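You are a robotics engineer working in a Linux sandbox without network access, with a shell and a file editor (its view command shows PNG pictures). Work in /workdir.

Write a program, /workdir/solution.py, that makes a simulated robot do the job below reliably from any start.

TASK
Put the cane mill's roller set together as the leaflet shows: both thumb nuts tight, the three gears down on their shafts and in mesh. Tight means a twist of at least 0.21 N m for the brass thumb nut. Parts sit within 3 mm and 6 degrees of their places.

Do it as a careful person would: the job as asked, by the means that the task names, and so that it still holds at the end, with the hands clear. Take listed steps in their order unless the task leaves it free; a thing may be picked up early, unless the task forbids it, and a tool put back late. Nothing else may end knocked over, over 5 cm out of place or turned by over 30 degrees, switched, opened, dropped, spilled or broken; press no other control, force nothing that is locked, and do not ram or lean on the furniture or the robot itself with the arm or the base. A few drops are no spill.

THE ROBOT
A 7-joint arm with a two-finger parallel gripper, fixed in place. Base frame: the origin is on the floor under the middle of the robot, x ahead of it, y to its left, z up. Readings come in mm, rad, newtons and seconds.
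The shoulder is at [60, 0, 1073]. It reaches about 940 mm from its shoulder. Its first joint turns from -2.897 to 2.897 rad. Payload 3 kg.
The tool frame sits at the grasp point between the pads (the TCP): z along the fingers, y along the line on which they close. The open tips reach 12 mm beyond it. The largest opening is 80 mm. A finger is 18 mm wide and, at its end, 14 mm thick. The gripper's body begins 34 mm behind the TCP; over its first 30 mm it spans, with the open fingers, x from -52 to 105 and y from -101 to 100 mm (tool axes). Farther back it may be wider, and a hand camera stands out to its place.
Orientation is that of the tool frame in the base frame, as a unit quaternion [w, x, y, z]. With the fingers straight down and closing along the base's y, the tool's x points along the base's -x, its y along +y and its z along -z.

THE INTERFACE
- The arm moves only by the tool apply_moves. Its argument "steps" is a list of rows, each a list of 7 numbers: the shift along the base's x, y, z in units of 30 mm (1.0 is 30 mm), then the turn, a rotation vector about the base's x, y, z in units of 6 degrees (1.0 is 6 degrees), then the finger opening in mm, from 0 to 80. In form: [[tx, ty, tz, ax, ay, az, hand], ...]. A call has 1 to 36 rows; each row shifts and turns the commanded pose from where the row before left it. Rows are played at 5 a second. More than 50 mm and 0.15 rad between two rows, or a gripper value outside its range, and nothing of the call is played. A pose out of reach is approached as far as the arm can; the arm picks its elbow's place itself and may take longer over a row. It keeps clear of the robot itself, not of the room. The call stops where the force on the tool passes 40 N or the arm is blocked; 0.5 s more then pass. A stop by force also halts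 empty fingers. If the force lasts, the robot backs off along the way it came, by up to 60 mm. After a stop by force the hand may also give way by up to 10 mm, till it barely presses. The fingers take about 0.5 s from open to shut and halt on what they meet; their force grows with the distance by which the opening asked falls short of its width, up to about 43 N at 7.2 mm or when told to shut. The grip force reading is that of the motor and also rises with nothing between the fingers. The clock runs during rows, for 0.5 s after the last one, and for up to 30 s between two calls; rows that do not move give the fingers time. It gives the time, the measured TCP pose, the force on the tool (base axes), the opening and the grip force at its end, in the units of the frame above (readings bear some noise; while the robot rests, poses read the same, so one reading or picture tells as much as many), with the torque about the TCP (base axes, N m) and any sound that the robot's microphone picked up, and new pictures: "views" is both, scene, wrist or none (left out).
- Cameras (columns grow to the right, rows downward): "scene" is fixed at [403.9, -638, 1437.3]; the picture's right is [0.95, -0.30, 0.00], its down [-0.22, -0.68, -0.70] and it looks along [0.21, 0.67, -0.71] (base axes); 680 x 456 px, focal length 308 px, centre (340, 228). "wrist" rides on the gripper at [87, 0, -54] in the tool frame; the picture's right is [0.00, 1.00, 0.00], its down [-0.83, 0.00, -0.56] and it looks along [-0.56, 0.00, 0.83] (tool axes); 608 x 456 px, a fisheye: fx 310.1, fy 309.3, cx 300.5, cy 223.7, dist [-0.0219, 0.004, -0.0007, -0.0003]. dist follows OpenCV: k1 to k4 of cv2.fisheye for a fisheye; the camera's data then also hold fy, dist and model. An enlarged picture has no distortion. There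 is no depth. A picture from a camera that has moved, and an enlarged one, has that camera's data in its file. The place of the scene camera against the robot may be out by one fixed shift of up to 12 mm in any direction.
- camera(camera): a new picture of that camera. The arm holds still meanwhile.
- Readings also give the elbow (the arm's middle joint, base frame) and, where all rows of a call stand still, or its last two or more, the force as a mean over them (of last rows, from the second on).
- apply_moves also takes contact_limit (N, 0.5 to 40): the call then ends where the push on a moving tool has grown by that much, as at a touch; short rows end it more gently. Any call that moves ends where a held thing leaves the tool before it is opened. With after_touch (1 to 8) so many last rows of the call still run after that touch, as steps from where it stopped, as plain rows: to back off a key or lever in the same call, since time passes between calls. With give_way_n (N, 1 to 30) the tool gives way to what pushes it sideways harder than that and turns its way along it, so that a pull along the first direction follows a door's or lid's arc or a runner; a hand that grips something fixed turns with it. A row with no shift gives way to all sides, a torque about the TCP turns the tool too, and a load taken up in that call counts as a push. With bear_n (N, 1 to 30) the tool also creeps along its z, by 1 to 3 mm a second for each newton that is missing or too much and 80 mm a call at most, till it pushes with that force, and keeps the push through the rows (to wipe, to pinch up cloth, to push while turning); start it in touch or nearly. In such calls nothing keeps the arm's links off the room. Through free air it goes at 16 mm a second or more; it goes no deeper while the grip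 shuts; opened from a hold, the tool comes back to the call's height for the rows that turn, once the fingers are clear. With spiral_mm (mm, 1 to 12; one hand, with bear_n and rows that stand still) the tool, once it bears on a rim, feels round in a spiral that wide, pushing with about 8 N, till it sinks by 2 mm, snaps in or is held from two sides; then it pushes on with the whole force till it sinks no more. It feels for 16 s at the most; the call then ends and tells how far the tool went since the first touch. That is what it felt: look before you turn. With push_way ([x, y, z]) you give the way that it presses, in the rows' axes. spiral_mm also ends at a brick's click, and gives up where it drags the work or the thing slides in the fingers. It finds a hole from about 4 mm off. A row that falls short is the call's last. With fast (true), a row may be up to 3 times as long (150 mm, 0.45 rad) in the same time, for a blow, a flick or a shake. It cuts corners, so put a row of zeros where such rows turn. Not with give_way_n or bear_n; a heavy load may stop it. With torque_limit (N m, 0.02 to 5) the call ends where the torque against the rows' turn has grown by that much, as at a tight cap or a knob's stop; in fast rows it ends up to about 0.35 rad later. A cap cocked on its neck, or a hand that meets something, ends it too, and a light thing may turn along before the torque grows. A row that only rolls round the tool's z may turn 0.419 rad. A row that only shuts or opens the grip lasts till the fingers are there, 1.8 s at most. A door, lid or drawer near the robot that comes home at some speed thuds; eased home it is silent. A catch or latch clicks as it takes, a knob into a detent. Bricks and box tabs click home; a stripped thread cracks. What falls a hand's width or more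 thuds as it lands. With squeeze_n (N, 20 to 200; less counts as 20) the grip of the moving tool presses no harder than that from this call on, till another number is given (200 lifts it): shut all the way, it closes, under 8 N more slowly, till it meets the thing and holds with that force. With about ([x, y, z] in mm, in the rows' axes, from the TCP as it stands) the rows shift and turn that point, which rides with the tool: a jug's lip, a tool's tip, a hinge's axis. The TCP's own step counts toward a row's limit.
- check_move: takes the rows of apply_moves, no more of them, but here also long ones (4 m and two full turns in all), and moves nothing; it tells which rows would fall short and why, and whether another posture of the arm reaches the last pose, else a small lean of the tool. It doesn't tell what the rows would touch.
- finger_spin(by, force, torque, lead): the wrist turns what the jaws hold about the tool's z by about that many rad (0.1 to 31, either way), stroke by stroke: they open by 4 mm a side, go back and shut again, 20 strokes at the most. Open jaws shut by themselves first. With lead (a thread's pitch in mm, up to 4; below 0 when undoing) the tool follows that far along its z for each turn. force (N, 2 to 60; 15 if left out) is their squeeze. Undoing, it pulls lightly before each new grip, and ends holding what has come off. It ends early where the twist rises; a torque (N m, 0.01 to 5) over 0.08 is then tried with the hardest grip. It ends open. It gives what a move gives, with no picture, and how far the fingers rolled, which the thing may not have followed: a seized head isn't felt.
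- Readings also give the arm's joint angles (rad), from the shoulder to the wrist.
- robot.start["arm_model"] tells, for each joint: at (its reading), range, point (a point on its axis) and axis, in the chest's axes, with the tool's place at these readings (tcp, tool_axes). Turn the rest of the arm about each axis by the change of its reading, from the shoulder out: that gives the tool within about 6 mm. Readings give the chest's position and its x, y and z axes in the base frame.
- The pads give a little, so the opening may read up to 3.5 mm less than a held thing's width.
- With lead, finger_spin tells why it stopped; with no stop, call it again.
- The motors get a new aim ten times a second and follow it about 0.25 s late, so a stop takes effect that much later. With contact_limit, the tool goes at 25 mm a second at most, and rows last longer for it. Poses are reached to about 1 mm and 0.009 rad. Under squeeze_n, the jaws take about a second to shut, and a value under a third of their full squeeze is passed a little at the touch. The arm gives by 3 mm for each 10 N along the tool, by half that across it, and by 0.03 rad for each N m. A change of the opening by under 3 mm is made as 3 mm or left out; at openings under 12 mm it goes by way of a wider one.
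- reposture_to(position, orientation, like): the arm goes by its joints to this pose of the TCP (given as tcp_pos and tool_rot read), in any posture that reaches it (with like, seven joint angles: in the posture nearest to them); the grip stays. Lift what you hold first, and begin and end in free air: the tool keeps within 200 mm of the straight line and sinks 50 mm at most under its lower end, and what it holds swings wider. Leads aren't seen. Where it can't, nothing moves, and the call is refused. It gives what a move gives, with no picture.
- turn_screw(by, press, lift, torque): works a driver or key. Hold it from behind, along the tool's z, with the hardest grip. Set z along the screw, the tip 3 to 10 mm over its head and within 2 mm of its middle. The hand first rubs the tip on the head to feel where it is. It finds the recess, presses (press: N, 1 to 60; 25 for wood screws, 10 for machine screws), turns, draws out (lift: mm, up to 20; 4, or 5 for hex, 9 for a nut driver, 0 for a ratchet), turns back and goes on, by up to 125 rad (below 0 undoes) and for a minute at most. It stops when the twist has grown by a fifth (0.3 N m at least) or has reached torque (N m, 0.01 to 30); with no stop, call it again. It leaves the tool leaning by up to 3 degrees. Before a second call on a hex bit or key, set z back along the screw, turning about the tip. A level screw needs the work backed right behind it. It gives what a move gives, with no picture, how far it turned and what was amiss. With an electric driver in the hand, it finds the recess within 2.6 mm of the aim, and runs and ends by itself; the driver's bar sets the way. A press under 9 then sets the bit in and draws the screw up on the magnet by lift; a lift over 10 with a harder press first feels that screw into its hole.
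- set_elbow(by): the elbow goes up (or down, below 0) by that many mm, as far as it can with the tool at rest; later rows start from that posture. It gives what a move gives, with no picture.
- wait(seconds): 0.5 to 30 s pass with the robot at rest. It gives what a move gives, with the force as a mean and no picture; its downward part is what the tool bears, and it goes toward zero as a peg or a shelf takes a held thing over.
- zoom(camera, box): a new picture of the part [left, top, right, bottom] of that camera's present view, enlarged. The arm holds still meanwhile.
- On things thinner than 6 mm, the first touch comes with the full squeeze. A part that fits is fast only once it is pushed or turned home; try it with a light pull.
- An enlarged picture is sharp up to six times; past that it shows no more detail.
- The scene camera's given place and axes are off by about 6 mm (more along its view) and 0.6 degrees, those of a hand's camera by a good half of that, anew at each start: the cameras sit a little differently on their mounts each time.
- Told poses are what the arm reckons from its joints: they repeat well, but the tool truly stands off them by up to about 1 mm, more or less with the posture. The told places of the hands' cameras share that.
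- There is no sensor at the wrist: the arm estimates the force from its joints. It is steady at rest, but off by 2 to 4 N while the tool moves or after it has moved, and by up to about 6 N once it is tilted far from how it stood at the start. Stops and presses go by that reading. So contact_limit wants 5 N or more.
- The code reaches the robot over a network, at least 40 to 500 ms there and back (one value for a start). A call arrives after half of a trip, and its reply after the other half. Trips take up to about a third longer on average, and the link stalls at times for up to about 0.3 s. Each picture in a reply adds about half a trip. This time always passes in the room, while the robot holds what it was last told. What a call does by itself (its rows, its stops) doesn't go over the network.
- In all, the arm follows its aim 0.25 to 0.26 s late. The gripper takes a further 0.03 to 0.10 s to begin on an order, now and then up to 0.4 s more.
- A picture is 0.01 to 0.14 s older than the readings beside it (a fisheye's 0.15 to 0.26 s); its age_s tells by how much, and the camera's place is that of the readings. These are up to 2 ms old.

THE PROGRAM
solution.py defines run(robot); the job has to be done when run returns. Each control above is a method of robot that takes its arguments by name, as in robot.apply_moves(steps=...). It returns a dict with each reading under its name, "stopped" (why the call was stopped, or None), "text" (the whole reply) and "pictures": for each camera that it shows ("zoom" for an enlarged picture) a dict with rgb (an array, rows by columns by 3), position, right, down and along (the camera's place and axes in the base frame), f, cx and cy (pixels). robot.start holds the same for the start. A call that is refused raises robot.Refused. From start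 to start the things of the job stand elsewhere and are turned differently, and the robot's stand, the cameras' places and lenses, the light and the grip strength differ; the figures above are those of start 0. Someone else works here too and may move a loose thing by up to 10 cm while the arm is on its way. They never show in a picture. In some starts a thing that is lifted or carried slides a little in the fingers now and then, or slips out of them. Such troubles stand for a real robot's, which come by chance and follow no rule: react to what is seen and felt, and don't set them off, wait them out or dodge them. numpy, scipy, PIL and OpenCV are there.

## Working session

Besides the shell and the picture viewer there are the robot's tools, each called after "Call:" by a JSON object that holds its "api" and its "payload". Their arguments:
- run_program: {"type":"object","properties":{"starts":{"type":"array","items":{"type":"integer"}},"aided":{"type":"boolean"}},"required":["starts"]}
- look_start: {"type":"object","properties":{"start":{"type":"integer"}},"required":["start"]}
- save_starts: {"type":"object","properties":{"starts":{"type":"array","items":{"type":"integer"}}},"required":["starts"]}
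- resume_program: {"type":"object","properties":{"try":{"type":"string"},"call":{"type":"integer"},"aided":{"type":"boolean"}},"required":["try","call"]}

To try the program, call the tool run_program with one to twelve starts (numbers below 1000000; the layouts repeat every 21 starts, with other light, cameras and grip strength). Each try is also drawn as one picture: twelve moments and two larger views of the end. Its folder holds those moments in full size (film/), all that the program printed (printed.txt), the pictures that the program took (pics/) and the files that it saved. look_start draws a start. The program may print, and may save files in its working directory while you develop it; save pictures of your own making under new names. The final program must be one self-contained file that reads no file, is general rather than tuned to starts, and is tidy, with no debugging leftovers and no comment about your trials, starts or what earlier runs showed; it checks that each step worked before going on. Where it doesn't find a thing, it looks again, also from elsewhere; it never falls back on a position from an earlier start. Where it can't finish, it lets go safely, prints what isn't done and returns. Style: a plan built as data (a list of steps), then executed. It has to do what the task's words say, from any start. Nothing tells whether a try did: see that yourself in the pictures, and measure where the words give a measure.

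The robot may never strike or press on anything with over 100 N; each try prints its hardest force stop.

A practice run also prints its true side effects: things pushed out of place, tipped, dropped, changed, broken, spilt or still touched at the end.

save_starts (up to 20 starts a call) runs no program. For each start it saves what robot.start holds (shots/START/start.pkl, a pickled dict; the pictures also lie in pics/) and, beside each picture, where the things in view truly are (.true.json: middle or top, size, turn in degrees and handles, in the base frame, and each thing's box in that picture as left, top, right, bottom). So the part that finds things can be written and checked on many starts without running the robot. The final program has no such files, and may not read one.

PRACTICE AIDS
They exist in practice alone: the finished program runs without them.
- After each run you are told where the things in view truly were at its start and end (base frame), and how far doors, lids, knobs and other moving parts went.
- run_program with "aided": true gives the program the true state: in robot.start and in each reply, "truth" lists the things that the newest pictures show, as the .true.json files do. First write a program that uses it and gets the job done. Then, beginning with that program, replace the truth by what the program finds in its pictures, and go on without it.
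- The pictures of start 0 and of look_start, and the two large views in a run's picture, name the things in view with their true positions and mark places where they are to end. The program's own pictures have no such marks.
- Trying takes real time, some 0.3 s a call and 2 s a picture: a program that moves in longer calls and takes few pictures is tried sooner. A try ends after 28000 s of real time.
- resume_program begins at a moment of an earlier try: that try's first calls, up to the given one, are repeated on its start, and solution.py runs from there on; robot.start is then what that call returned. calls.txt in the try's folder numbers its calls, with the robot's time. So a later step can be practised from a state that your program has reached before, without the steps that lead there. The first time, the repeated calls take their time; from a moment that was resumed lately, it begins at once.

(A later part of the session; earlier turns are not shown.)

```bash
cd /workdir; cat src/70_grips.py src/75_hand.py
```

```text
# ---------------------------------------------------------------- choosing grips

PAD_MIDDLE, PAD_HALF, FINGERTIP = 3.0, 9.0, 12.0
MOST_LEAN, REGRIP_COST = 52 * DEG, 8.0
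HOVER, CLOSE_UP = 55.0, 24.0
# The tool's pose in the part's axes, the part's width between the pads and across their whole face,
# and whether the part can be fitted in that grip.
Grip = namedtuple('Grip', 'tool width girth lasting')
# Where a part is taken: the width there, and how near to its foot the fingers may come.
HANDLES = {LARGE_ROLLER: (14, 85), SMALL_ROLLER: (14, 85), PLATE: (10, 8), NUT: (30, 4), BUSH: (32, 5),
           LARGE_GEAR: (24, 13.5), SMALL_GEAR: (24, 13.5)}


def grip_at(place, yaw, *turns):
    return functools.reduce(np.matmul, turns, upright_tool(place, yaw)) @ pose((0, 0, -PAD_MIDDLE))


@functools.cache
def grips_of(shape, lying):
    width, floor = HANDLES[shape]
    at = (0, TAB_Y) if shape is PLATE else (0, 0)
    yaws = (0, np.pi) if shape is PLATE else np.arange(36) * 10 * DEG
    if not lying:
        return [Grip(grip_at((*at, floor + PAD_HALF * (np.cos(pitch) + abs(np.sin(pitch)))), yaw, spun(pitch, EY)),
                     width, width, True) for yaw in yaws for pitch in span(50 * DEG, 5 * DEG)]
    barrel = 2 * shape.radius
    places = [(floor + 11.5, 0, width)] + [(height, skew, barrel) for height in (50, 38, 26) for skew in span(0.35, 0.35)]
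    return [Grip(grip_at((*at, height), yaw, spun(side * np.pi / 2, EY), spun(skew), spun(pitch, EY)), across,
                 across / np.cos(skew) + PAD_HALF * abs(np.tan(skew)), height > floor)
            for height, skew, across in places for yaw in yaws for side in (-1, 1) for pitch in span(50 * DEG, 7 * DEG)]


def backed(tool, by):
    return tool @ pose((0, 0, -by))


def lean_of(tool):
    return np.pi - tilt(tool)


def awkwardness(arm, tool):
    """What speaks against a pose of the tool, as far as the arm goes."""
    stretch = arm.stretch(tool)
    if lean_of(tool) > MOST_LEAN or stretch > FULL_LENGTH:
        return np.inf
    twist = arm.attitude(tool)[2]
    if not TWIST_RANGE[0] <= twist <= TWIST_RANGE[1]:
        return np.inf
    return lean_of(tool) / (8 * DEG) + abs(twist - 20 * DEG) / (90 * DEG) + max(0, stretch - ARM_LENGTH + 6) ** 2 / 25


def crowding(scene, tool, width, opening, part=None):
    """What speaks against a pose of the hand, as far as its neighbours go.

    The fingers need room open and shut on a part, and the hand on its way there and away.
    """
    gaps = scene.hand_gaps(tool, opening)
    if gaps.min() < 0.7 or scene.gaps(carry(tool, finger_skin(round(width))), but=part).min() < 0.7:
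        return np.inf
    for back, rise in ((CLOSE_UP, 0), (HOVER, 0), (HOVER, 35), (HOVER, 70), (0, 35), (0, 70)):
        if scene.gaps(carry(shifted(backed(tool, back), rise * UP), HAND_SKIN)).min() < 2.7:
            return np.inf
    return float((np.maximum(0, 6 - gaps) ** 2).sum() / 5)


def cheapest(scene, options, part=None):
    """Of (cost, tool, width, payload) options, the easiest as (cost, payload, opening); its cost is infinite if none will do."""
    best = (np.inf, None, None)
    costs = [cost + awkwardness(scene.arm, tool) for cost, tool, _, _ in options]
    for index in np.argsort(costs):
        if costs[index] >= best[0]:
            break
        _, tool, width, payload = options[index]
        for spare, risk in ((14, 0), (7, 1.5)):
            total = costs[index] + risk + crowding(scene, tool, width, width + spare, part)
            if total < best[0]:
                best = (total, payload, width + spare)
    return best


def grip_options(scene, part, seat, shunned):
    """The grips on a part with their costs.  Those near the shunned tool poses count as harder."""
    for grip in grips_of(part.shape, part.lying):
        tool = part.pose @ grip.tool
        if tool[2, 2] < -np.cos(MOST_LEAN):
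            cost = 3 * sum(apart(tool, other) < 25 and abs(tool[:3, 1] @ other[:3, 1]) > 0.85 for other in shunned)
            if not grip.lasting:
                cost += REGRIP_COST + abs(grip.tool[2, 3] - 50) / 8 + (grip.girth - grip.width) / 2
            if part.shape in (NUT, BUSH) and lean_of(grip.tool) > DEG:
                cost += 2 * REGRIP_COST + (lean_of(grip.tool) / (17 * DEG)) ** 2
            if part.shape is PLATE:
                cost += min(awkwardness(scene.arm, seat @ grip.tool), REGRIP_COST)
            yield cost, tool, grip.girth, grip


def choose_grip(scene, parts, seat, shunned):
    """The easiest part to take as (part, grip, opening); the grip is None if there is no way to take any."""
    choices = [(*cheapest(scene, list(grip_options(scene, part, seat, shunned)), part), part) for part in parts]
    _, grip, opening, part = min(choices, key=lambda choice: choice[0])
    return part, grip, opening


def choose_goal(scene, goals, width):
    """Of (cost, pose) goals for the part in hand, the easiest as (pose, opening); None if none will do."""
    back = inverse(scene.held.pose)
    _, goal, opening = cheapest(scene, [(cost, shifted(goal @ back, 2 * UP), width, goal) for cost, goal in goals])
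    return None if goal is None else (goal, opening)


def clear_spots(scene, size):
    """The best spots within easy reach for a thing of that size, as (cost, place)."""
    arm, spots = scene.arm, scene.spots(scene.frame[:3, 3], 560, 20, ())
    if scene.corner is not None:
        spots = spots[(carry(inverse(scene.corner), spots)[:, :2] > 70).all(1)]
    spots = spots[np.abs(np.linalg.norm((spots - arm.shoulder)[:, :2], axis=1) - 560) < 140]
    costs = np.linalg.norm((spots - arm.tool[:3, 3])[:, :2], axis=1) / 100
    for height, wanted, weight in ((10, 45 + size, 0.25), (130, 110, 0.05)):
        gaps = [shape.gap(carry(inverse(where), spots + height * UP)) for shape, where in scene.things() + scene.trays]
        costs += weight * np.maximum(0, wanted - np.min(gaps, axis=0))
    return [(costs[index], np.r_[spots[index, :2], scene.support(spots[index])]) for index in np.argsort(costs)[:6]]


def bench_goals(scene, lying):
    """Ways to set the part in hand down, as (cost, pose) goals."""
    held, rests = scene.held, [(0, np.eye(4))]
    if lying:
        upward = heading(-held.pose[2, :3])
        rests = [(abs(slope) / (3 * DEG), spun(np.pi / 2 + slope, EY) @ spun(np.pi - upward) @ pose(-held.shape.middle))
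                 for slope in span(20 * DEG, 5 * DEG)]
    goals = []
    for (cost, place), (extra, rest) in itertools.product(clear_spots(scene, held.shape.size), rests):
        for turned in all_round(12, rest):
            goal = shifted(turned, place - carry(rest, held.shape.cloud)[:, 2].min() * UP)
            if scene.gaps(carry(shifted(goal, 7 * UP), held.shape.cloud)).min() > 5:
                goals += [(cost + extra + lift, shifted(goal, lift * UP)) for lift in (0, 6)]
    return goals


# ---------------------------------------------------------------- taking, holding and letting go

SLID, SWUNG = (0.04, 0.3, 2, 0.004, 0.001, 0.03), (3, 0.3, 2, 0.01, 0.1, 0.05)
SOFT_GRIP, NUT_GRIP, FULL_GRIP = 20, 22, 200
STIRS = (2.2, 3.0, 3.8, 3.0, 4.5)
WOUND_UP, STROKE, NUT_OPENING = 180 * DEG, 265 * DEG, 40.0


def followed(tool, shape, before, after):
    """The tool's pose moved along with a part; the turn of a round part about its own axis is left out."""
    if shape is not PLATE:
        after = pose(after[:3, 3], swing(before[:3, 2], after[:3, 2]) @ before[:3, :3])
    return after @ inverse(before) @ tool


def centred(shape, hold):
    """A part's pose in the tool's axes once the pads have squared it up between them."""
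    line = hold @ pose((0, TAB_Y, 0)) if shape is PLATE else hold
    point = line[:3, 3] + line[:3, 2] * ((PAD_MIDDLE * UP - line[:3, 3]) @ line[:3, 2])
    if shape is PLATE:
        squared = swing(hold[:3, 1], EY * np.sign(hold[1, 1]))
    else:
        squared = swing(hold[:3, 2], unit(hold[:3, 2] * (1, 0, 1)))
    return pose(point * (1, 0, 1), squared) @ pose(-point) @ hold


class Hand:
    """Takes parts, keeps track of how they sit in the fingers, and lets them go."""

    def __init__(self, scene):
        self.scene, self.arm = scene, scene.arm
        self.grip, self.shunned = None, []

    def sight(self, part, views, within):
        """Measures a loose part again with one more view, and tells it from its look-alikes."""
        scene, expected = self.scene, part.shape
        views.append(self.arm.look(part.middle, expected.size + within + 6))
        blockers, found = scene.things(but=part), []
        for shape in scene.unfitted(next(kind for kind, _ in SEARCHES if expected in kind)):
            for rest in [rests_of(shape)[part.lying]] if shape in ROLLERS else rests_of(shape):
                guess = part.pose if rest.rock or shape in ROLLERS else pose(part.middle - shape.middle)
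                match = locate(shape, guess, views, within, 0.15 if shape is PLATE else np.pi, rest.freedom, blockers,
                               rock=rest.rock * (1 if rest.doubt else 0.5))
                doubt = doubt_of(shape, rest, match.pose, scene.level)
                found.append((merit(shape, match, views[-1:], blockers) - doubt, shape, match.pose))
        # A bush has all the outline of a nut, and a bore besides.
        worth, shape, where = max(found, key=lambda seen: seen[0] + 0.04 * (seen[1] is expected) + 0.08 * (seen[1] is BUSH))
        if worth < 0.49:
            scene.doubt(part)
            raise Trouble(f'the {expected.name} was not where it had been')
        part.shape, part.pose = shape, where
        if shape is not expected:
            raise Trouble(f'what was taken for a {expected.name} is a {shape.name}')
        sunk = scene.support(part.middle) - where[2, 3]
        if abs(sunk) < 2 and tilt(where) < 1 * DEG:
            part.pose = fit(shape, shifted(levelled(where), sunk * UP), views, RESTING, 1.5, blockers).pose

    def approach(self, shape, seat):
        """Brings the open fingers just short of a part of that kind; gives the part and the pose to take it in."""
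        scene, arm = self.scene, self.arm
        if not any(part.shape is shape for part in scene.loose):
            scene.search(shape)
        parts = [part for part in scene.loose if part.shape is shape]
        if not parts:
            raise Trouble(f'no {shape.name} was found')
        parts, views = [part for part in parts if scene.on_frame(part)] or parts, []
        for _ in range(3):
            part, grip, opening = choose_grip(scene, parts, seat, self.shunned)
            if grip is None:
                scene.doubt(part)
                raise Trouble(f'there is no way to take the {shape.name}')
            self.grip, parts, planned = grip, [part], part.pose
            if part.lying and not views:
                # From the pose to take it in, a lying roller may show end on, which tells little of its slope.
                views = scene.look_round(part.middle, 260, 110)
            scene.travel(backed(planned @ self.grip.tool, HOVER), opening)
            self.sight(part, views, 14)
            tool = followed(planned @ self.grip.tool, shape, planned, part.pose)
            if awkwardness(arm, tool) + crowding(scene, tool, self.grip.girth, opening, part) < np.inf:
                break
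        arm.reach(backed(tool, CLOSE_UP))
        self.sight(part, views, 4)
        tool = followed(planned @ self.grip.tool, shape, planned, part.pose)
        if arm.miss(tool)[1] > 12 * DEG:
            raise Trouble(f'the {shape.name} lies otherwise than it seemed')
        return part, tool

    def take(self, shape, seat):
        scene, arm = self.scene, self.arm
        part, tool = self.approach(shape, seat)
        opening = arm.hand
        arm.go(tool, stride=8, contact_limit=10)
        if arm.miss(tool)[0] < 3.5:
            arm.set_opening(0, squeeze_n=FULL_GRIP)
        if not self.gripping():
            self.shunned.append(tool)
            arm.set_opening(opening)
            arm.reach(backed(tool, HOVER))
            raise Trouble(f'the fingers did not get round the {shape.name}')
        scene.loose.remove(part)
        scene.held = Part(shape, centred(shape, inverse(arm.tool) @ part.pose))
        if part.lying and self.grip.lasting:
            return self.raise_roller()
        purchase = self.purchase()
        arm.reach(shifted(arm.aim, 30 * UP), stride=10)
        self.measure()
        if self.purchase() < 0.5 * purchase:
            self.lower(part.pose, -3)
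            self.let_go(opening)
            raise Trouble(f'the {shape.name} nearly slid out of the fingers')

    def purchase(self):
        """How far the part reaches in between the fingers."""
        held = self.scene.held
        return FINGERTIP - carry(held.pose, held.shape.cloud)[:, 2].min()

    def gripping(self):
        return self.arm.hand == 0 and -5.2 < self.arm.opening - self.grip.width < 1.6

    def measure(self, sway=10 * DEG):
        """Finds how the part sits in the fingers now; gives how far its foot has moved there."""
        arm, held = self.arm, self.scene.held
        view = arm.look(carry(arm.tool, held.middle if sway < 1 else (0, 0, 30)), held.shape.size + 10 + 20 * sway)
        if not self.gripping():
            raise Trouble(f'the {held.shape.name} left the fingers')
        start, pads, closing = view.tool @ held.pose, view.tool @ pose(PAD_MIDDLE * UP), view.tool[:3, 1]
        across = unit(np.cross(closing, UP))
        axes = np.array([across, closing, np.cross(across, closing)]).T
        slid, _ = best_of(held.shape, [view], [start], np.outer(np.arange(-32, 15), axes[:, 2]), 1.5)
        swings = [pads @ spun(angle, EY) @ inverse(pads) @ start for angle in span(sway, 2.5 * DEG)]
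        swung, _ = best_of(held.shape, [view], swings, square_grid(9, 1.5) @ axes[:, [0, 2, 1]].T, 1.5)
        matches = [fit(held.shape, guess, [view], freedom, 2, axes=axes) for guess, freedom in ((slid, SLID), (swung, SWUNG))]
        worths = [merit(held.shape, match, [view], (), least=24) for match in matches]
        if max(worths) < 0.5 and sway < 1:
            return self.measure(100 * DEG)
        if max(worths) < 0.38:
            raise Trouble(f'the {held.shape.name} could not be made out in the fingers')
        has_swung = np.linalg.norm(matches[1].pose[:3, 2] - start[:3, 2]) > 2.5 * DEG
        best = matches[int(worths[1] > worths[0] + (0.07 if has_swung else 0.15))]
        before, held.pose = held.pose, inverse(view.tool) @ best.pose
        return float(np.linalg.norm((held.pose - before)[:3, 3]))

    def raise_roller(self):
        """Lets a roller that was lying swing down in a soft grip till it hangs in line with the fingers."""
        scene, arm = self.scene, self.arm
        arm.set_opening(0, squeeze_n=SOFT_GRIP)
        arm.reach(arm.drawn_in(shifted(arm.aim, 120 * UP)), stride=8)
        self.measure(100 * DEG)
        yaw = arm.bearing(arm.aim[:3, 3]) + np.clip(arm.attitude(arm.aim)[2], -70 * DEG, 110 * DEG)
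        for height in (150, 180, 210, 240, 270):
            start, pitch = arm.drawn_in(upright_tool((*arm.aim[:2, 3], scene.level + height), yaw), 620), 0.0
            if all(scene.room(start @ spun(angle, EY), 20) > CLEARANCE for angle in span(MOST_LEAN, MOST_LEAN / 3)):
                break
        scene.travel(start)
        for _ in range(5):
            arm.wait(1.0)
            self.measure(40 * DEG)
            foot = -scene.held.pose[:3, 2]
            slant = np.arctan2(foot[0], foot[2])
            if abs(slant) < 7 * DEG or abs(pitch) == MOST_LEAN:
                break
            pitch = np.clip(pitch + slant, -MOST_LEAN, MOST_LEAN)
            arm.reach(start @ spun(pitch, EY))
        arm.set_opening(0, squeeze_n=FULL_GRIP)
        arm.reach(start)
        self.measure()

    def tool_for(self, goal, height=0.0):
        return shifted(goal @ inverse(self.scene.held.pose), height * UP)

    def over(self, goal, height):
        """The pose that has the part's foot at a height over its goal, with the tool turned as it is."""
        arm = self.arm
        return pose(goal[:3, 3] + height * UP - arm.tool[:3, :3] @ self.scene.held.pose[:3, 3], arm.aim[:3, :3])

    def lower(self, goal, height, limit=6.5, stride=2.0):
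        """Lowers the part to a height over its goal or till it bears; gives the height that it has reached."""
        self.arm.go(self.over(goal, height), stride=stride, contact_limit=limit)
        return self.height_over(goal)

    def sink(self, goal, depth):
        """Lowers the part to a height over its goal, and stirs it under a light push where it catches on a rim."""
        height = self.lower(goal, depth)
        for radius in STIRS:
            if height < depth + 2:
                return
            self.arm.stir(self.over(goal, height - 2.5), radius)
            height = self.lower(goal, depth)
        if height > depth + 2:
            raise Trouble(f'the {self.scene.held.shape.name} caught on a rim')

    def height_over(self, goal):
        if not self.gripping():
            raise Trouble(f'the {self.scene.held.shape.name} left the fingers')
        return (self.arm.tool @ self.scene.held.pose - goal)[2, 3]

    def wound(self, foot, twist):
        """The pose for gripping a nut with its foot at that place, with the wrist wound up so far."""
        return upright_tool(foot + (HANDLES[NUT][1] + FINGERTIP) * UP, self.arm.bearing(foot) + twist)

    def held_fast(self):
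        """Whether the part in the fingers withstands a light pull."""
        arm = self.arm
        start, end = arm.tool, shifted(arm.aim, 8 * UP)
        for _ in range(2):
            arm.go(end, stride=1.5, contact_limit=6.5)
        return (arm.tool - start)[2, 3] < 3.5

    def pinch_nut(self, squeeze):
        self.arm.set_opening(0, squeeze_n=squeeze)
        if not self.gripping():
            raise Trouble('the nut is not between the fingers')

    def stroke(self, drop):
        """Turns the nut through the wrist's range and opens.  The soft grip slips on it once it is well tight."""
        self.pinch_nut(NUT_GRIP)
        stopped = self.arm.roll(STROKE, drop)
        self.arm.set_opening(NUT_OPENING)
        if stopped:
            raise Trouble(f'the wrist was stopped: {stopped}')

    def resists(self, twist):
        """Whether the nut bears that twist.  The wrist first takes up its own slack."""
        arm = self.arm
        arm.roll(5 * DEG)
        self.pinch_nut(FULL_GRIP)
        stopped = arm.play([arm.aim @ spun(k * 3 * DEG) for k in range(1, 6)], torque_limit=twist)
        return 'torque' in (stopped or '')

    def let_go(self, opening, back=HOVER):
        """Opens the fingers and backs off; gives the part, which is now a loose one."""
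        scene, arm = self.scene, self.arm
        part = Part(scene.held.shape, arm.tool @ scene.held.pose)
        arm.set_opening(opening)
        scene.held = None
        scene.loose.append(part)
        arm.reach(backed(arm.aim, back), stride=15)
        return part

    def set_down(self):
        """Puts the part on a clear spot, where it can be taken in a better grip."""
        scene, shape = self.scene, self.scene.held.shape
        choice = choose_goal(scene, bench_goals(scene, not self.grip.lasting), self.grip.width)
        if choice is None:
            raise Trouble(f'there is no place to set the {shape.name} down')
        goal, opening = choice
        scene.travel(self.tool_for(goal, 30))
        self.measure()
        self.arm.reach(self.tool_for(goal, 10))
        self.lower(goal, -9)
        self.let_go(opening)

    def recover(self):
        """After any trouble: gets clear of the work, and looks for a part that has left the fingers."""
        scene, arm = self.scene, self.arm
        arm.wait(1.0)
        arm.aim, place = arm.tool, arm.tool[:3, 3]
        lost = scene.held if not self.gripping() else None
        if lost:
            scene.held = None
        if arm.hand == 0 and not scene.held:
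            arm.set_opening(self.grip.width + 8)
        arm.go(arm.drawn_in(shifted(arm.aim, 45 * UP)), stride=10, contact_limit=20)
        scene.unwind()
        if lost:
            scene.search(lost.shape, place)
```

```bash
cd /workdir; cat src/80_fitter.py; cat x_dev.py x_log.py x_drop.py dev.py ed.py
```

```text
# ---------------------------------------------------------------- fitting the parts

SEATED = 3.5
NUT_DROP, NUT_TWIST = 1.25 * STROKE / (2 * np.pi), 0.23
TAPS = [1.2 * level(angle * DEG) for angle in (0, 180, 90, 270, 45, 225)]
STRADDLE = 20.0
ATTEMPTS = 8


class Fitter:
    """Carries out the steps of the plan."""

    def __init__(self, robot):
        self.arm = Arm(robot)
        self.scene = Scene(self.arm)
        self.hand = Hand(self.scene)

    def carry_out(self, step):
        """After a trouble the step is begun again, after every second one with a fresh grip."""
        self.scene.unwind()
        for attempt in range(ATTEMPTS):
            try:
                if attempt:
                    self.hand.recover()
                if attempt % 2 == 0 and self.scene.held:
                    self.hand.set_down()
                return step.action(self, step)
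            except Trouble as trouble:
                print(f'{step.name}: {trouble}')
        raise Trouble(f'{step.name} did not work out')

    def leave(self):
        """Sets down what is still in the fingers and takes the hand clear."""
        scene, arm = self.scene, self.arm
        if arm.hand == 0:
            self.hand.recover()
        if scene.held:
            self.hand.set_down()
        if scene.frame is not None:
            scene.travel(arm.station(arm.bearing(scene.frame[:3, 3]), 450, scene.level + 330), opening=80)

    # Finding the places

    def fitted_on(self, step, shapes):
        """The index of the fitted part of those kinds that is nearest to the step's seat."""
        fitted = self.scene.fitted
        return min((k for k in range(len(fitted)) if fitted[k][0] in shapes), key=lambda k: apart(fitted[k][1], step.seat))

    def remeasure(self, index, middle, half):
        """Measures a fitted part again from a view of the spot at that height on it; gives its pose."""
        scene = self.scene
        shape, where = scene.fitted[index]
        view = self.arm.look(carry(scene.frame @ where, middle * UP), half)
        blockers = scene.assembly()[:index + 1] + scene.assembly()[index + 2:] + scene.in_hand(view.tool)
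        match = locate(shape, scene.frame @ levelled(where), [view], 6, np.pi, blockers=blockers)
        if match.share > 0.55 and match.count > 20:
            scene.fitted[index] = shape, inverse(scene.frame) @ match.pose
        return scene.frame @ scene.fitted[index][1]

    def goals(self, step):
        """The poses in which a part would do on its seat."""
        seat = self.scene.frame @ step.seat
        if step.shape in GEARS:
            square = self.scene.frame @ self.scene.fitted[self.fitted_on(step, ROLLERS)][1]
            seat = flat(*square[:2, 3], seat[2, 3], heading(square[:3, 0]))
        if step.shape is BUSH:
            seat = shifted(seat, BUSH_BODY * UP)
        if step.shape is NUT:
            return [(0, pose(seat[:3, 3], (self.hand.wound(seat[:3, 3], WOUND_UP) @ self.scene.held.pose)[:3, :3]))]
        return [(0, seat @ turned) for turned in all_round(1 if step.shape is PLATE else 4 if step.shape in GEARS else 36)]

    def goal_for(self, step):
        """The goal and the opening to let go with; None if the part has to be taken in another grip."""
        hold = self.scene.held.pose
        askew = (step.shape in (NUT, BUSH) and lean_of(hold) > 3 * DEG
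                 or step.shape is NUT and np.linalg.norm(hold[:2, 3]) > 1.5)
        if self.hand.grip.lasting and not askew:
            return choose_goal(self.scene, self.goals(step), self.hand.grip.width)
        return None

    def fetch(self, step):
        """Takes a part and brings it within sight of its seat; gives its goal and the opening to let go with."""
        scene, hand = self.scene, self.hand
        for _ in range(4):
            if not scene.held:
                hand.take(step.shape, scene.frame @ step.seat)
            choice = self.goal_for(step)
            if choice:
                mark = carry(scene.frame, (*step.seat[:2, 3], ROLLER_FOOT + ROLLER_LENGTH))
                scene.follow_frame(hand.tool_for(choice[0]), mark if step.shape in (BUSH, *GEARS) else None)
                if step.shape in (BUSH, *GEARS):
                    self.remeasure(self.fitted_on(step, ROLLERS), ROLLER_LENGTH - 7, 18)
                if step.shape is SMALL_GEAR:
                    self.remeasure(self.fitted_on(step, [LARGE_GEAR]), GEAR_THICK, 42)
                hand.measure()
                choice = self.goal_for(step)
            if choice:
                return choice
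            hand.set_down()
        raise Trouble(f'no grip on the {step.shape.name} reaches its seat')

    # Feeling the way in

    def bring(self, goal, height):
        self.scene.travel(self.hand.tool_for(goal, height))
        self.line_up(goal, height)

    def line_up(self, goal, height):
        """Makes up for how the part has slid in the fingers on its way to a height over its goal."""
        for _ in range(2):
            if self.hand.measure() < 0.4:
                break
            self.arm.reach(self.hand.tool_for(goal, height))

    def feel_in(self, goal, depth, spiral):
        """Lowers the part to a height over its goal.  Where it catches, it taps round, then feels in a spiral."""
        arm, hand = self.arm, self.hand
        height = hand.lower(goal, depth - SEATED)
        for count, aside in enumerate(TAPS):
            if height < depth + SEATED:
                return
            hand.lower(shifted(goal, aside), height + 2)
            if count % 3 == 0 and hand.measure() > 0.8:
                arm.go(hand.tool_for(shifted(goal, aside), hand.height_over(goal)), contact_limit=10)
            height = hand.lower(shifted(goal, aside), depth - SEATED, limit=6.5 + count)
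        if height > depth + SEATED:
            hand.lower(goal, height + 1)
            arm.play([arm.aim] * 2, bear_n=spiral, spiral_mm=2.5, push_way=[0, 0, -1])
            height = hand.lower(goal, depth - SEATED)
        if height > depth + SEATED:
            raise Trouble(f'the {self.scene.held.shape.name} caught {height:.0f} mm over its seat')

    def confirm(self, step, goal, part):
        """Looks at a part that was let go on its seat, and counts it as fitted if it is down there."""
        scene, shape = self.scene, step.shape
        view = self.arm.look(carry(goal, shape.middle), shape.size + 12)
        blockers, play = scene.things(but=part), 3 * DEG if shape in (*ROLLERS, PLATE) else 0.001
        starts = [goal @ pose(axes=turn(way)) for way in square_grid(play, 1.5 * DEG)]
        guess, _ = best_of(shape, [view], starts, np.outer(np.arange(-2, 36), UP), 1.5, blockers)
        match = fit(shape, guess, [view], (0.2, 0.2, 3, play, play, 0.1), 2.5, blockers)
        if merit(shape, match, [view], blockers) < 0.42 or apart(match.pose, goal) > 4:
            raise Trouble(f'the {shape.name} does not show on its seat')
        part.pose = match.pose
        if (match.pose - goal)[2, 3] > SEATED:
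            raise Trouble(f'the {shape.name} is not down on its seat')
        scene.loose.remove(part)
        yaw = heading((goal if shape is PLATE else match.pose)[:3, 0])
        scene.fitted.append((shape, inverse(scene.frame) @ flat(*goal[:3, 3], yaw)))

    def finish(self, step, goal, opening):
        if self.hand.lower(goal, -9, limit=8) < -6.5:
            raise Trouble(f'the {step.shape.name} found nothing to rest on')
        self.confirm(step, goal, self.hand.let_go(opening))

    # The actions

    def take_stock(self, step):
        scene = self.scene
        views = scene.find_frame()
        scene.find_corner(views)
        scene.find_leaflet(views)
        scene.calibrate()
        scene.find_corner(views)
        views += scene.survey(*SURVEYS[0][1])
        scene.find_leaflet(views)
        scene.take_stock(views, scene.frame[:3, 3], 680)
        scene.find_trays(views)

    def stand_roller(self, step):
        goal, opening = self.fetch(step)
        alone = not self.scene.fitted
        self.bring(goal, 45 if alone else ROLLER_LENGTH + 15)
        if self.hand.lower(goal, 17, limit=9, stride=5) > 21:
            raise Trouble('the roller met something on its way down')
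        self.line_up(goal, 17)
        self.feel_in(goal, 0, spiral=10)
        self.finish(step, goal, opening)

    def lay_plate(self, step):
        goal, opening = self.fetch(step)
        self.bring(goal, 40)
        self.feel_in(goal, 0, spiral=8)
        self.finish(step, goal, opening)

    def thread_bush(self, step):
        """Slides a bush down its shaft as far as it goes lightly, and lets it go there."""
        goal, opening = self.fetch(step)
        shaft = self.scene.frame @ self.scene.fitted[self.fitted_on(step, ROLLERS)][1]
        over_shaft = pose((*shaft[:2, 3], goal[2, 3]), goal[:3, :3])
        self.bring(over_shaft, 33)
        self.feel_in(over_shaft, 16, spiral=6)
        self.hand.sink(over_shaft, 4)
        self.hand.sink(goal, -4.5)
        return self.hand.let_go(opening, BUSH_HEIGHT + 4)

    def press_bush(self, step):
        """Presses a bush home with the fingertips on its flange, one to each side of the shaft."""
        scene, arm = self.scene, self.arm
        seat = scene.frame @ step.seat
        down = [part for part in scene.loose if part.shape is BUSH and np.linalg.norm((part.pose - seat)[:3, 3]) < SEATED]
        part = down[0] if down else self.thread_bush(step)
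        tips = carry(pose(axes=arm.aim[:3, :3]), (-np.clip(100 * arm.aim[2, 0], -PAD_HALF, PAD_HALF), 0, FINGERTIP))
        home = pose(seat[:3, 3] + BUSH_HEIGHT * UP - tips, arm.aim[:3, :3])
        arm.reach(shifted(home, max(part.pose[2, 3] - seat[2, 3] + 4, 10) * UP), opening=STRADDLE, stride=10)
        for push in (10, 20, 28):
            arm.go(shifted(home, -12 * UP), stride=0.9, contact_limit=push)
            height = (arm.tool - home)[2, 3]
            if height < 2.8:
                break
        part.pose = shifted(seat, (height - 1) * UP)
        arm.reach(shifted(home, HOVER * UP), stride=15)
        if height > SEATED + 1:
            raise Trouble('the bush does not go home')
        self.confirm(step, seat, part)

    def mesh_gear(self, step):
        scene, hand = self.scene, self.hand
        goal, opening = self.fetch(step)
        self.bring(goal, 25)
        if step.shape is SMALL_GEAR:
            hand.lower(goal, 20)
            self.feel_in(goal, 13, spiral=8)
            driver = scene.fitted[self.fitted_on(step, [LARGE_GEAR])][1]
            yaw = heading(scene.frame[:3, 0]) - heading(driver[:3, 0]) * LARGE_GEAR.teeth / SMALL_GEAR.teeth
            if hand.height_over(goal) > 10.5:
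                goal = goal @ spun(wrap(yaw - heading(goal[:3, 0]), 2 * np.pi / SMALL_GEAR.teeth))
                self.arm.go(hand.tool_for(goal, 13.5))
        self.feel_in(goal, 0, spiral=10)
        self.finish(step, goal, opening)

    def start_nut(self, step):
        """Sets a nut on its stud and gives it a first turn; gives the place of its foot once the thread has taken it."""
        scene, arm, hand = self.scene, self.arm, self.hand
        goal, _ = self.fetch(step)
        self.bring(goal, 12)
        height = hand.lower(goal, -2, stride=1.2)
        if not 2 < height < 9:
            raise Trouble('the nut did not meet its stud')
        arm.go(shifted(arm.aim, -UP))
        arm.roll(STROKE, NUT_DROP)
        if not hand.held_fast():
            raise Trouble('the thread did not take the nut')
        arm.set_opening(NUT_OPENING)
        scene.held = None
        scene.fitted.append((NUT, step.seat))
        return goal[:3, 3] + (height - NUT_DROP) * UP

    def run_down(self, step, foot):
        """Turns a nut that stands between the open fingers till it has twice borne the twist; tells whether it has."""
        hand, borne = self.hand, 0
        seat = (self.scene.frame @ step.seat)[2, 3]
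        for height in np.arange(max(foot[2] - seat, 0), -7 * NUT_DROP, -NUT_DROP):
            self.arm.wind(hand.wound(np.r_[foot[:2], seat + max(height, 0)], WOUND_UP))
            borne += height <= 0 and hand.resists(NUT_TWIST)
            hand.stroke(np.clip(height, 0, NUT_DROP))
            if borne == 2:
                return True
        return False

    def nut_on(self, step):
        """Looks at a nut on its stud from two sides; gives the place of its foot."""
        scene, views = self.scene, []
        seat = scene.frame @ step.seat
        for twist in (-85 * DEG, 95 * DEG):
            scene.travel(backed(self.hand.wound(seat[:3, 3], twist), HOVER), NUT_OPENING)
            views.append(self.arm.look(carry(seat, NUT.middle), 40))
        blockers = scene.assembly()[:-1]
        match = locate(NUT, seat, views, 14, freedom=ANY_LEVEL, blockers=blockers, heights=(0, 2, 4, 6))
        if merit(NUT, match, views, blockers) < 0.42:
            scene.follow_frame(self.arm.aim)
            raise Trouble('the nut does not show on its stud')
        return match.pose[:3, 3]

    def screw_nut(self, step):
        """Runs a nut down till it bears the twist and is seen to sit on the plate."""
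        scene, arm = self.scene, self.arm
        firm = scene.fitted[-1][1] is not step.seat and self.run_down(step, self.start_nut(step))
        for _ in range(3):
            foot = self.nut_on(step)
            if firm and foot[2] < (scene.frame @ step.seat)[2, 3] + 2.5:
                return
            tool = self.hand.wound(foot, 95 * DEG)
            arm.reach(backed(tool, CLOSE_UP))
            arm.go(tool, stride=8, contact_limit=10)
            firm = self.run_down(step, foot)
        if not firm:
            scene.fitted.pop()
            scene.loose.append(Part(NUT, pose(foot)))
        raise Trouble('the nut does not come tight')


# ---------------------------------------------------------------- the plan

Step = namedtuple('Step', 'name action shape seat', defaults=(None, None))
GEAR_FOOT = ROLLER_FOOT + ROUND_TOP

PLAN = [
    Step('find the frame and the parts', Fitter.take_stock),
    Step('large roller', Fitter.stand_roller, LARGE_ROLLER, flat(*SHAFTS[0], ROLLER_FOOT)),
    Step('first small roller', Fitter.stand_roller, SMALL_ROLLER, flat(*SHAFTS[1], ROLLER_FOOT)),
    Step('second small roller', Fitter.stand_roller, SMALL_ROLLER, flat(*SHAFTS[2], ROLLER_FOOT)),
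    Step('bearing plate', Fitter.lay_plate, PLATE, flat(0, 0, POST_TOP)),
    Step('first thumb nut', Fitter.screw_nut, NUT, flat(*POSTS[0], POST_TOP + PLATE_THICK)),
    Step('second thumb nut', Fitter.screw_nut, NUT, flat(*POSTS[1], POST_TOP + PLATE_THICK)),
    Step('bush of the large roller', Fitter.press_bush, BUSH, flat(*SHAFTS[0], POST_TOP)),
    Step('bush of the first small roller', Fitter.press_bush, BUSH, flat(*SHAFTS[1], POST_TOP)),
    Step('bush of the second small roller', Fitter.press_bush, BUSH, flat(*SHAFTS[2], POST_TOP)),
    Step('large gear', Fitter.mesh_gear, LARGE_GEAR, flat(*SHAFTS[0], GEAR_FOOT)),
    Step('first small gear', Fitter.mesh_gear, SMALL_GEAR, flat(*SHAFTS[1], GEAR_FOOT)),
    Step('second small gear', Fitter.mesh_gear, SMALL_GEAR, flat(*SHAFTS[2], GEAR_FOOT)),
]


def run(robot):
    fitter, left = Fitter(robot), list(PLAN)
    try:
        while left:
            fitter.carry_out(left[0])
            left.pop(0)
    except (Trouble, robot.Refused) as trouble:
        print(f'Stopped: {trouble}')
    try:
        fitter.leave()
    except (Trouble, robot.Refused) as trouble:
        print(f'The hand could not be taken clear: {trouble}')
    print('Not done: ' + ', '.join(step.name for step in left) if left else 'The roller set is assembled.')


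# ---- dev only
import pickle
np.set_printoptions(precision=2, suppress=True, linewidth=170)
LOG = []
_run = run
_zoom = Arm.zoom
def _logged_zoom(self, box):
    v = _zoom(self, box)
    v.index = len(LOG)
    LOG.append(dict(jpg=cv2.imencode('.jpg', v.rgb, [1, 97])[1], f=v.focal, c=v.centre + .5, tool=v.tool, opening=self.opening, mount=self.mount.copy(), fits=[], clock=self.reply['clock']))
    return v
Arm.zoom = _logged_zoom
_fit = fit
def fit(shape, start, views, *a, **k):
    m = _fit(shape, start, views, *a, **k)
    for v in views:
        if hasattr(v, 'index'): LOG[v.index]['fits'].append((shape.name, m.pose, m.share, start))
    return m
def show(w): return '[%.2f %.2f %.2f] yaw %.1f tilt %.1f' % (*w[:3, 3], heading(w[:3, 0]) / DEG, tilt(w) / DEG)
def dump(): pickle.dump(LOG, open('log.pkl', 'wb'))
def run(robot):
    try: go(robot)
    finally: dump()
def resumed(robot):
    if 'arm_model' not in robot.start or 'wrist' not in robot.start.get('pictures',{}):
        r=robot.camera(camera='wrist'); d=dict(robot.start); d.update(r); d.setdefault('arm_model',dict(point=[0,[60,0,0]])); d.setdefault('chest position',[0,0,1073]); robot.start=d
# ---- dev logging
import time, traceback, resource
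_LINES = []
def say(*a):
    _LINES.append(' '.join(str(x) for x in a))
def dump():
    pickle.dump(LOG, open('log.pkl', 'wb')); open('log.txt', 'w').write('\n'.join(_LINES) + '\n')
def _wrap(cls, name, after=None):
    f = getattr(cls, name)
    def g(self, *a, **k):
        arm = self if isinstance(self, Arm) else self.arm
        try: r = f(self, *a, **k)
        except Trouble as e:
            
            if not hasattr(e, 'told'): say('t%d v%d' % (arm.reply['clock'], len(LOG) - 1), name, 'TROUBLE', e, _ms(2))
            e.told = 1; raise
        txt = after(self, r, *a, **k) if after else ''
        if txt is not None: say('t%d v%d' % (arm.reply['clock'], len(LOG) - 1), name, txt)
        return r
    setattr(cls, name, g)
def _st(arm): return '%s F%s op%.1f g%.0f %s' % (arm.tool[:3, 3], arm.force, arm.opening, arm.reply['finger_force'], arm.reply.get('sound') or '')
def _play(self, r, poses, **k):
    if r or k or self.reply.get('sound'): return '%s %s %s' % (k, _st(self) + (' M%s' % np.array(self.reply['moment']) if 'torque_limit' in k else ''), (r or '')[:90] if 'changed by as much' not in (r or '') else 'TOUCH')
_wrap(Arm, 'play', _play)
_merit = merit
_M = []
def merit(shape, match, views, blockers, **k):
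    r = _merit(shape, match, views, blockers, **k); _M.append('%.2f' % r); return r
def _ms(n):
    r = ','.join(_M[-n:]); del _M[:]; return 'm' + r
_wrap(Hand, 'sight', lambda s, r, p, v, w: '%s %s %s' % (p.shape.name, show(p.pose), _ms(1 if p.shape is PLATE else 2)))
_wrap(Hand, 'approach', lambda s, r, *a: 'lean%.0f tw%.0f d%.0f lasting %s op%.0f' % (lean_of(r[1]) / DEG, s.arm.attitude(r[1])[2] / DEG, s.arm.stretch(r[1]), s.grip.lasting, s.arm.hand))
_wrap(Hand, 'measure', lambda s, r, *a: '%s slant %.1f moved %.2f %s' % (s.scene.held.pose[:3, 3], np.arctan2(-s.scene.held.pose[0, 2], -s.scene.held.pose[2, 2]) / DEG, r, _ms(2)))
_wrap(Hand, 'lower', lambda s, r, g, h, *a, **k: 'to %.1f: %s' % (h, (s.arm.tool @ s.scene.held.pose - g)[:3, 3]))
def _roll(s, r, a, adv=0):
    if a > 1 and s.hand == 0: return '%s F%s M%s op%.1f g%.0f miss %.1f %s' % (s.tool[:3, 3], s.force, np.array(s.reply['moment']), s.opening, s.reply['finger_force'], s.miss(s.aim)[1] / DEG, s.reply.get('sound') or '')
_wrap(Hand, 'held_fast', lambda s, r: str(r))
_wrap(Arm, 'reposture', lambda s, r, t: str(s.reply['joint angles']) + str(s.miss(t)))
_wrap(Fitter, 'nut_on', lambda s, r, st: '%s %s' % (r - (s.scene.frame @ st.seat)[:3, 3], _ms(1)))
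_KNOWN = ('clock','tcp_pos','tool_rot','contact_force','mean force','moment','opening','finger_force','joint angles','elbow','chest position','chest axes','taken','stops so far',"joints allow a turn about the tool's z of")
_read = Arm.read
def _logged_read(self, r):
    extra = [l for l in r.get('text', '').split('\n') if any(w in l for w in ('sound', 'hear', 'thud', 'click', 'crack', 'short', 'microph'))]
    if extra: say('t%d' % r['clock'], 'EXTRA', [l[:140] for l in extra], [k for k in r if k not in _KNOWN])
    return _read(self, r)
Arm.read = _logged_read
_wrap(Arm, 'roll', _roll); _wrap(Arm, 'stir', lambda s, r, m, rad: str(rad))
_wrap(Hand, 'resists', lambda s, r, *a: str(r))
_wrap(Hand, 'set_down'); _wrap(Hand, 'recover')
_wrap(Scene, 'follow_frame', lambda s, r, *a: '%s sh%.2f' % (show(s.frame), LOG[-1]['fits'][-1][2]))
_wrap(Scene, 'search', lambda s, r, sh, *a: '%s missing %d %s' % (sh.name, s.missing(sh), [show(p.pose) for p in s.loose if p.shape is sh]))
_wrap(Fitter, 'remeasure', lambda s, r, i, *a: '%s sh%.2f' % (show(s.scene.fitted[i][1]), LOG[-1]['fits'][-1][2]))
_wrap(Fitter, 'confirm', lambda s, r, st, g, p: '%s tilt %.1f %s' % ((p.pose - g)[:3, 3], tilt(p.pose) / DEG, _ms(1)))
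def _state(f):
    sc = f.scene
    return dict(mount=f.arm.mount.copy(), level=sc.level, frame=sc.frame, leaflet=sc.leaflet, corner=sc.corner, wall=sc.wall, shoulder=f.arm.shoulder, trays=[(a.name, b) for a, b in sc.trays], loose=[(p.shape.name, p.pose) for p in sc.loose], fitted=[(a.name, b) for a, b in sc.fitted])
_STATES = []
_CALLS = [0]
def _done(s, r, step):
    _STATES.append((step.name, _CALLS[0], _state(s))); pickle.dump(_STATES, open('states.pkl', 'wb'))
    dump(); return '===== %s done; call %d cpu %.0f rss %d dq %.0f' % (step.name, _CALLS[0], time.process_time(), resource.getrusage(0).ru_maxrss // 1024, (s.arm.reply['joint angles'][0] - s.arm.bearing(s.arm.tool[:3, 3])) / DEG) + (' missing %s' % {k.name: s.scene.missing(k) for k in STOCK if s.scene.missing(k)} if step.shape is None else '')
_wrap(Fitter, 'carry_out', _done)
def go(robot):
    for n in 'apply_moves zoom wait finger_spin camera reposture_to check_move set_elbow'.split():
        def counted(f):
            def g(*a, **k):
                _CALLS[0] += 1; return f(*a, **k)
            return g
        setattr(robot, n, counted(getattr(robot, n)))
    try: _run(robot)
    except Exception:
        say(traceback.format_exc()); raise

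# ---- dev: practice of the recovery from drops
import random
_D = dict(left=None, scene=None, done=set(), step=None)
_play1 = Arm.play
def _dropping(self, poses, **k):
    sc = _D['scene']
    if sc and sc.held and self.hand == 0 and _D['left'] is not None and not k:
        prev = self.aim
        for i, p in enumerate(poses[:33]):
            _D['left'] -= np.linalg.norm((p - prev)[:3, 3]); prev = p
            if _D['left'] <= 0:
                _D['left'] = None; _D['done'].add(_D['step'])
                batch = (poses + [poses[-1]] * 2)[:i + 3]
                rows = self.rows(batch)
                for r in rows[i:]: r[6] = float(self.opening + 10)
                self.read(self.robot.apply_moves(steps=rows)); self.aim = self.tool
                w = p @ sc.held.pose
                say('t%d' % self.reply['clock'], 'DROP', sc.held.shape.name, show(w), 'over', carry(w, sc.held.shape.cloud)[:, 2].min() - sc.level, 'in frame', carry(inverse(sc.frame), w[:3, 3]))
                self.set_opening(0); self.wait(2.0)
                r = self.robot.camera(camera='scene')
                say('   truth', [(t.get('name'), t.get('centre'), t.get('tilt')) for t in _things(r) if sc.held.shape.name.split()[-1] in str(t.get('name'))])
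                return 'the held thing left the tool (test)'
    return _play1(self, poses, **k)
Arm.play = _dropping
_take = Hand.take
def _armed_take(self, shape, seat):
    _D['left'] = None; r = _take(self, shape, seat); _D['scene'] = self.scene
    if _D['step'] not in _D['done'] and _D['on']: _D['left'] = random.uniform(5, 330)
    return r
Hand.take = _armed_take
ATTEMPTS = 4
def _run(robot):
    random.seed(int(robot.start['tcp_pos'][0] * 10))
    f = Fitter(robot); fails = 0
    for step in PLAN:
        _D['step'] = step.name; _D['on'] = random.random() < (0.35 if step.shape in (*ROLLERS, PLATE) else 0.7)
        try: f.carry_out(step)
        except Trouble as e:
            say('FAILED', step.name); print('FAILED', step.name); fails += 1; dump()
            if f.scene.held: f.hand.set_down()
            if step.shape in (*ROLLERS, PLATE) or fails == 3: break
    f.leave()
_print = print
def print(*a):
    if 'FAILED' in a[0]: _print(*a)
def _things(r):
    t = r.get('truth') or []
    if isinstance(t, dict): t = t.get('things') or [x for v in t.values() for x in (v.get('things', []) if isinstance(v, dict) else v if isinstance(v, list) else [])]
    return [x for x in t if isinstance(x, dict)]
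"dev helpers: load the library, draw overlays"
import glob,pickle,sys,os
src=''.join(open(f).read() for f in sorted(glob.glob('/workdir/src/[1-8]*.py')))
exec(compile(src,'lib','exec'))
from mont import mont
np.set_printoptions(precision=2,suppress=True,linewidth=170)
def oldview(l,mount):
    p=l['pic']; A=np.array([p['right'],p['down'],p['along']]).T; R=turn(turn_of(A@HAND_CAMERA[:3,:3].T))
    t=pose((np.array(p['position'])-R@HAND_CAMERA[:3,3]+l['p'])/2,R)
    v=View(p,np.zeros(6) if mount is None else mount,t,l.get('opening',80)); v.name=l['name']; return v
def overlay(v,items,gain=True):
    im=(np.sqrt(v.rgb[:,:,::-1]/255.)*255).astype(np.uint8).copy()
    for k,(s,w) in enumerate(items):
        P,T=s.edges(w,v.eye); P=P[v.shows(P)]
        for u in v.project(P): cv2.circle(im,(int(u[0]*8),int(u[1]*8)),11,[(0,0,255),(255,0,0),(0,255,255),(255,0,255)][k%4],-1,cv2.LINE_AA,3)
    return im
def show(w): return '[%.2f %.2f %.2f] yaw %.1f tilt %.1f'%(*w[:3,3],heading(w[:3,0])/DEG,tilt(w)/DEG)
SHAPES={s.name:s for s in globals().values() if isinstance(s,Shape)}
def loadlog(d):
    out=[]
    for i,l in enumerate(pickle.load(open(d+'/log.pkl','rb'))):
        c=l['tool']@HAND_CAMERA
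        v=View(dict(rgb=cv2.imdecode(l['jpg'],1),f=l['f'],cx=l['c'][0],cy=l['c'][1],position=c[:3,3]),l['mount'],l['tool'],l['opening'])
        v.l=l; v.name=str(i); out.append(v)
    return out
def oldsurvey(s):
    L=pickle.load(open('/workdir/runs/%s_start%d/log.pkl'%('008' if s<10 else '009',s),'rb'))
    T={}
    for l in L:
        for t in l['truth'] or []: T[(t['name'],tuple(np.round(np.array(t['centre'])/8)))]=t
    return [oldview(l,None) for l in L if l['name'][0]=='z'],list(T.values())
ALL=[s for s in range(20) if s!=12]
def survey(s):
    d='/workdir/runs/%s_start%d'%('019' if s in (1,8) or s>=10 else '018',s)
    V=loadlog(d); S=pickle.load(open(d+'/survey.pkl','rb')); mount=S['mount'].copy()
    for v in V: v.mount=mount
    if '018' in d:
        c='/workdir/runs/018_start%d/recal.pkl'%s
        if not os.path.exists(c):
            cal=[v for v in V if v.l['opening']<60]; fing=cal[1:8:2][:4]; near=[v for v in cal if v not in fing]
            for v in fing: v.hand=[]
            mount[:]=0; m=fit_mount(S['frame'],near,fing); print(s,show(m.pose),m.share); pickle.dump((mount,levelled(m.pose)),open(c,'wb'))
        mount[:],S['frame']=pickle.load(open(c,'rb'))
    T={}
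    for t in S['truth']:
        if not any(n==t['name'] and np.linalg.norm(np.subtract(t['centre'],x['centre']))<8 for (n,_),x in T.items()): T[(t['name'],len(T))]=t
    S['truth']=list(T.values()); S['inner']=[V[i] for i in S['inner']]; S['outer']=[V[i] for i in S['outer']]; S['all']=V; S['mount']=mount
    return S
def fake_scene(S):
    arm=Arm.__new__(Arm); arm.shoulder=S['shoulder']; arm.mount=S['mount']; sc=Scene(arm); sc.frame=S['frame']; sc.level=sc.frame[2,3]; sc.corner=S['corner']; sc.wall=S['wall']; return sc
def stored_scene(s):
    D=pickle.load(open('/workdir/sc/%d.pkl'%s,'rb')); sc=fake_scene(dict(D,mount=np.zeros(6))); sc.leaflet=D['leaflet']
    sc.loose=[Part(SHAPES[n],w) for n,w in D['loose']]; sc.trays=[([t for t in TRAYS if t.name==n][0],w) for n,w in D['trays']]; return sc
def state_scene(d,k):
    D=pickle.load(open(d+'/states.pkl','rb'))[k][2]; sc=fake_scene(D); sc.leaflet=D['leaflet']; sc.level=D['level']
    sc.loose=[Part(SHAPES[n],w) for n,w in D['loose']]; sc.fitted=[(SHAPES[n],w) for n,w in D['fitted']]; sc.trays=[([t for t in TRAYS if t.name==n][0],w) for n,w in D['trays']]; return sc
def sub(path, old, new):
    s=open('/workdir/src/'+path).read()
    assert s.count(old)==1, (path, s.count(old), old)
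    open('/workdir/src/'+path,'w').write(s.replace(old,new))
def cut(path, start, end, new):
    s=open('/workdir/src/'+path).read()
    assert s.count(start)==1, (path, s.count(start), start)
    a=s.index(start); b=s.index(end,a) if end else len(s)
    open('/workdir/src/'+path,'w').write(s[:a]+new+s[b:])
```

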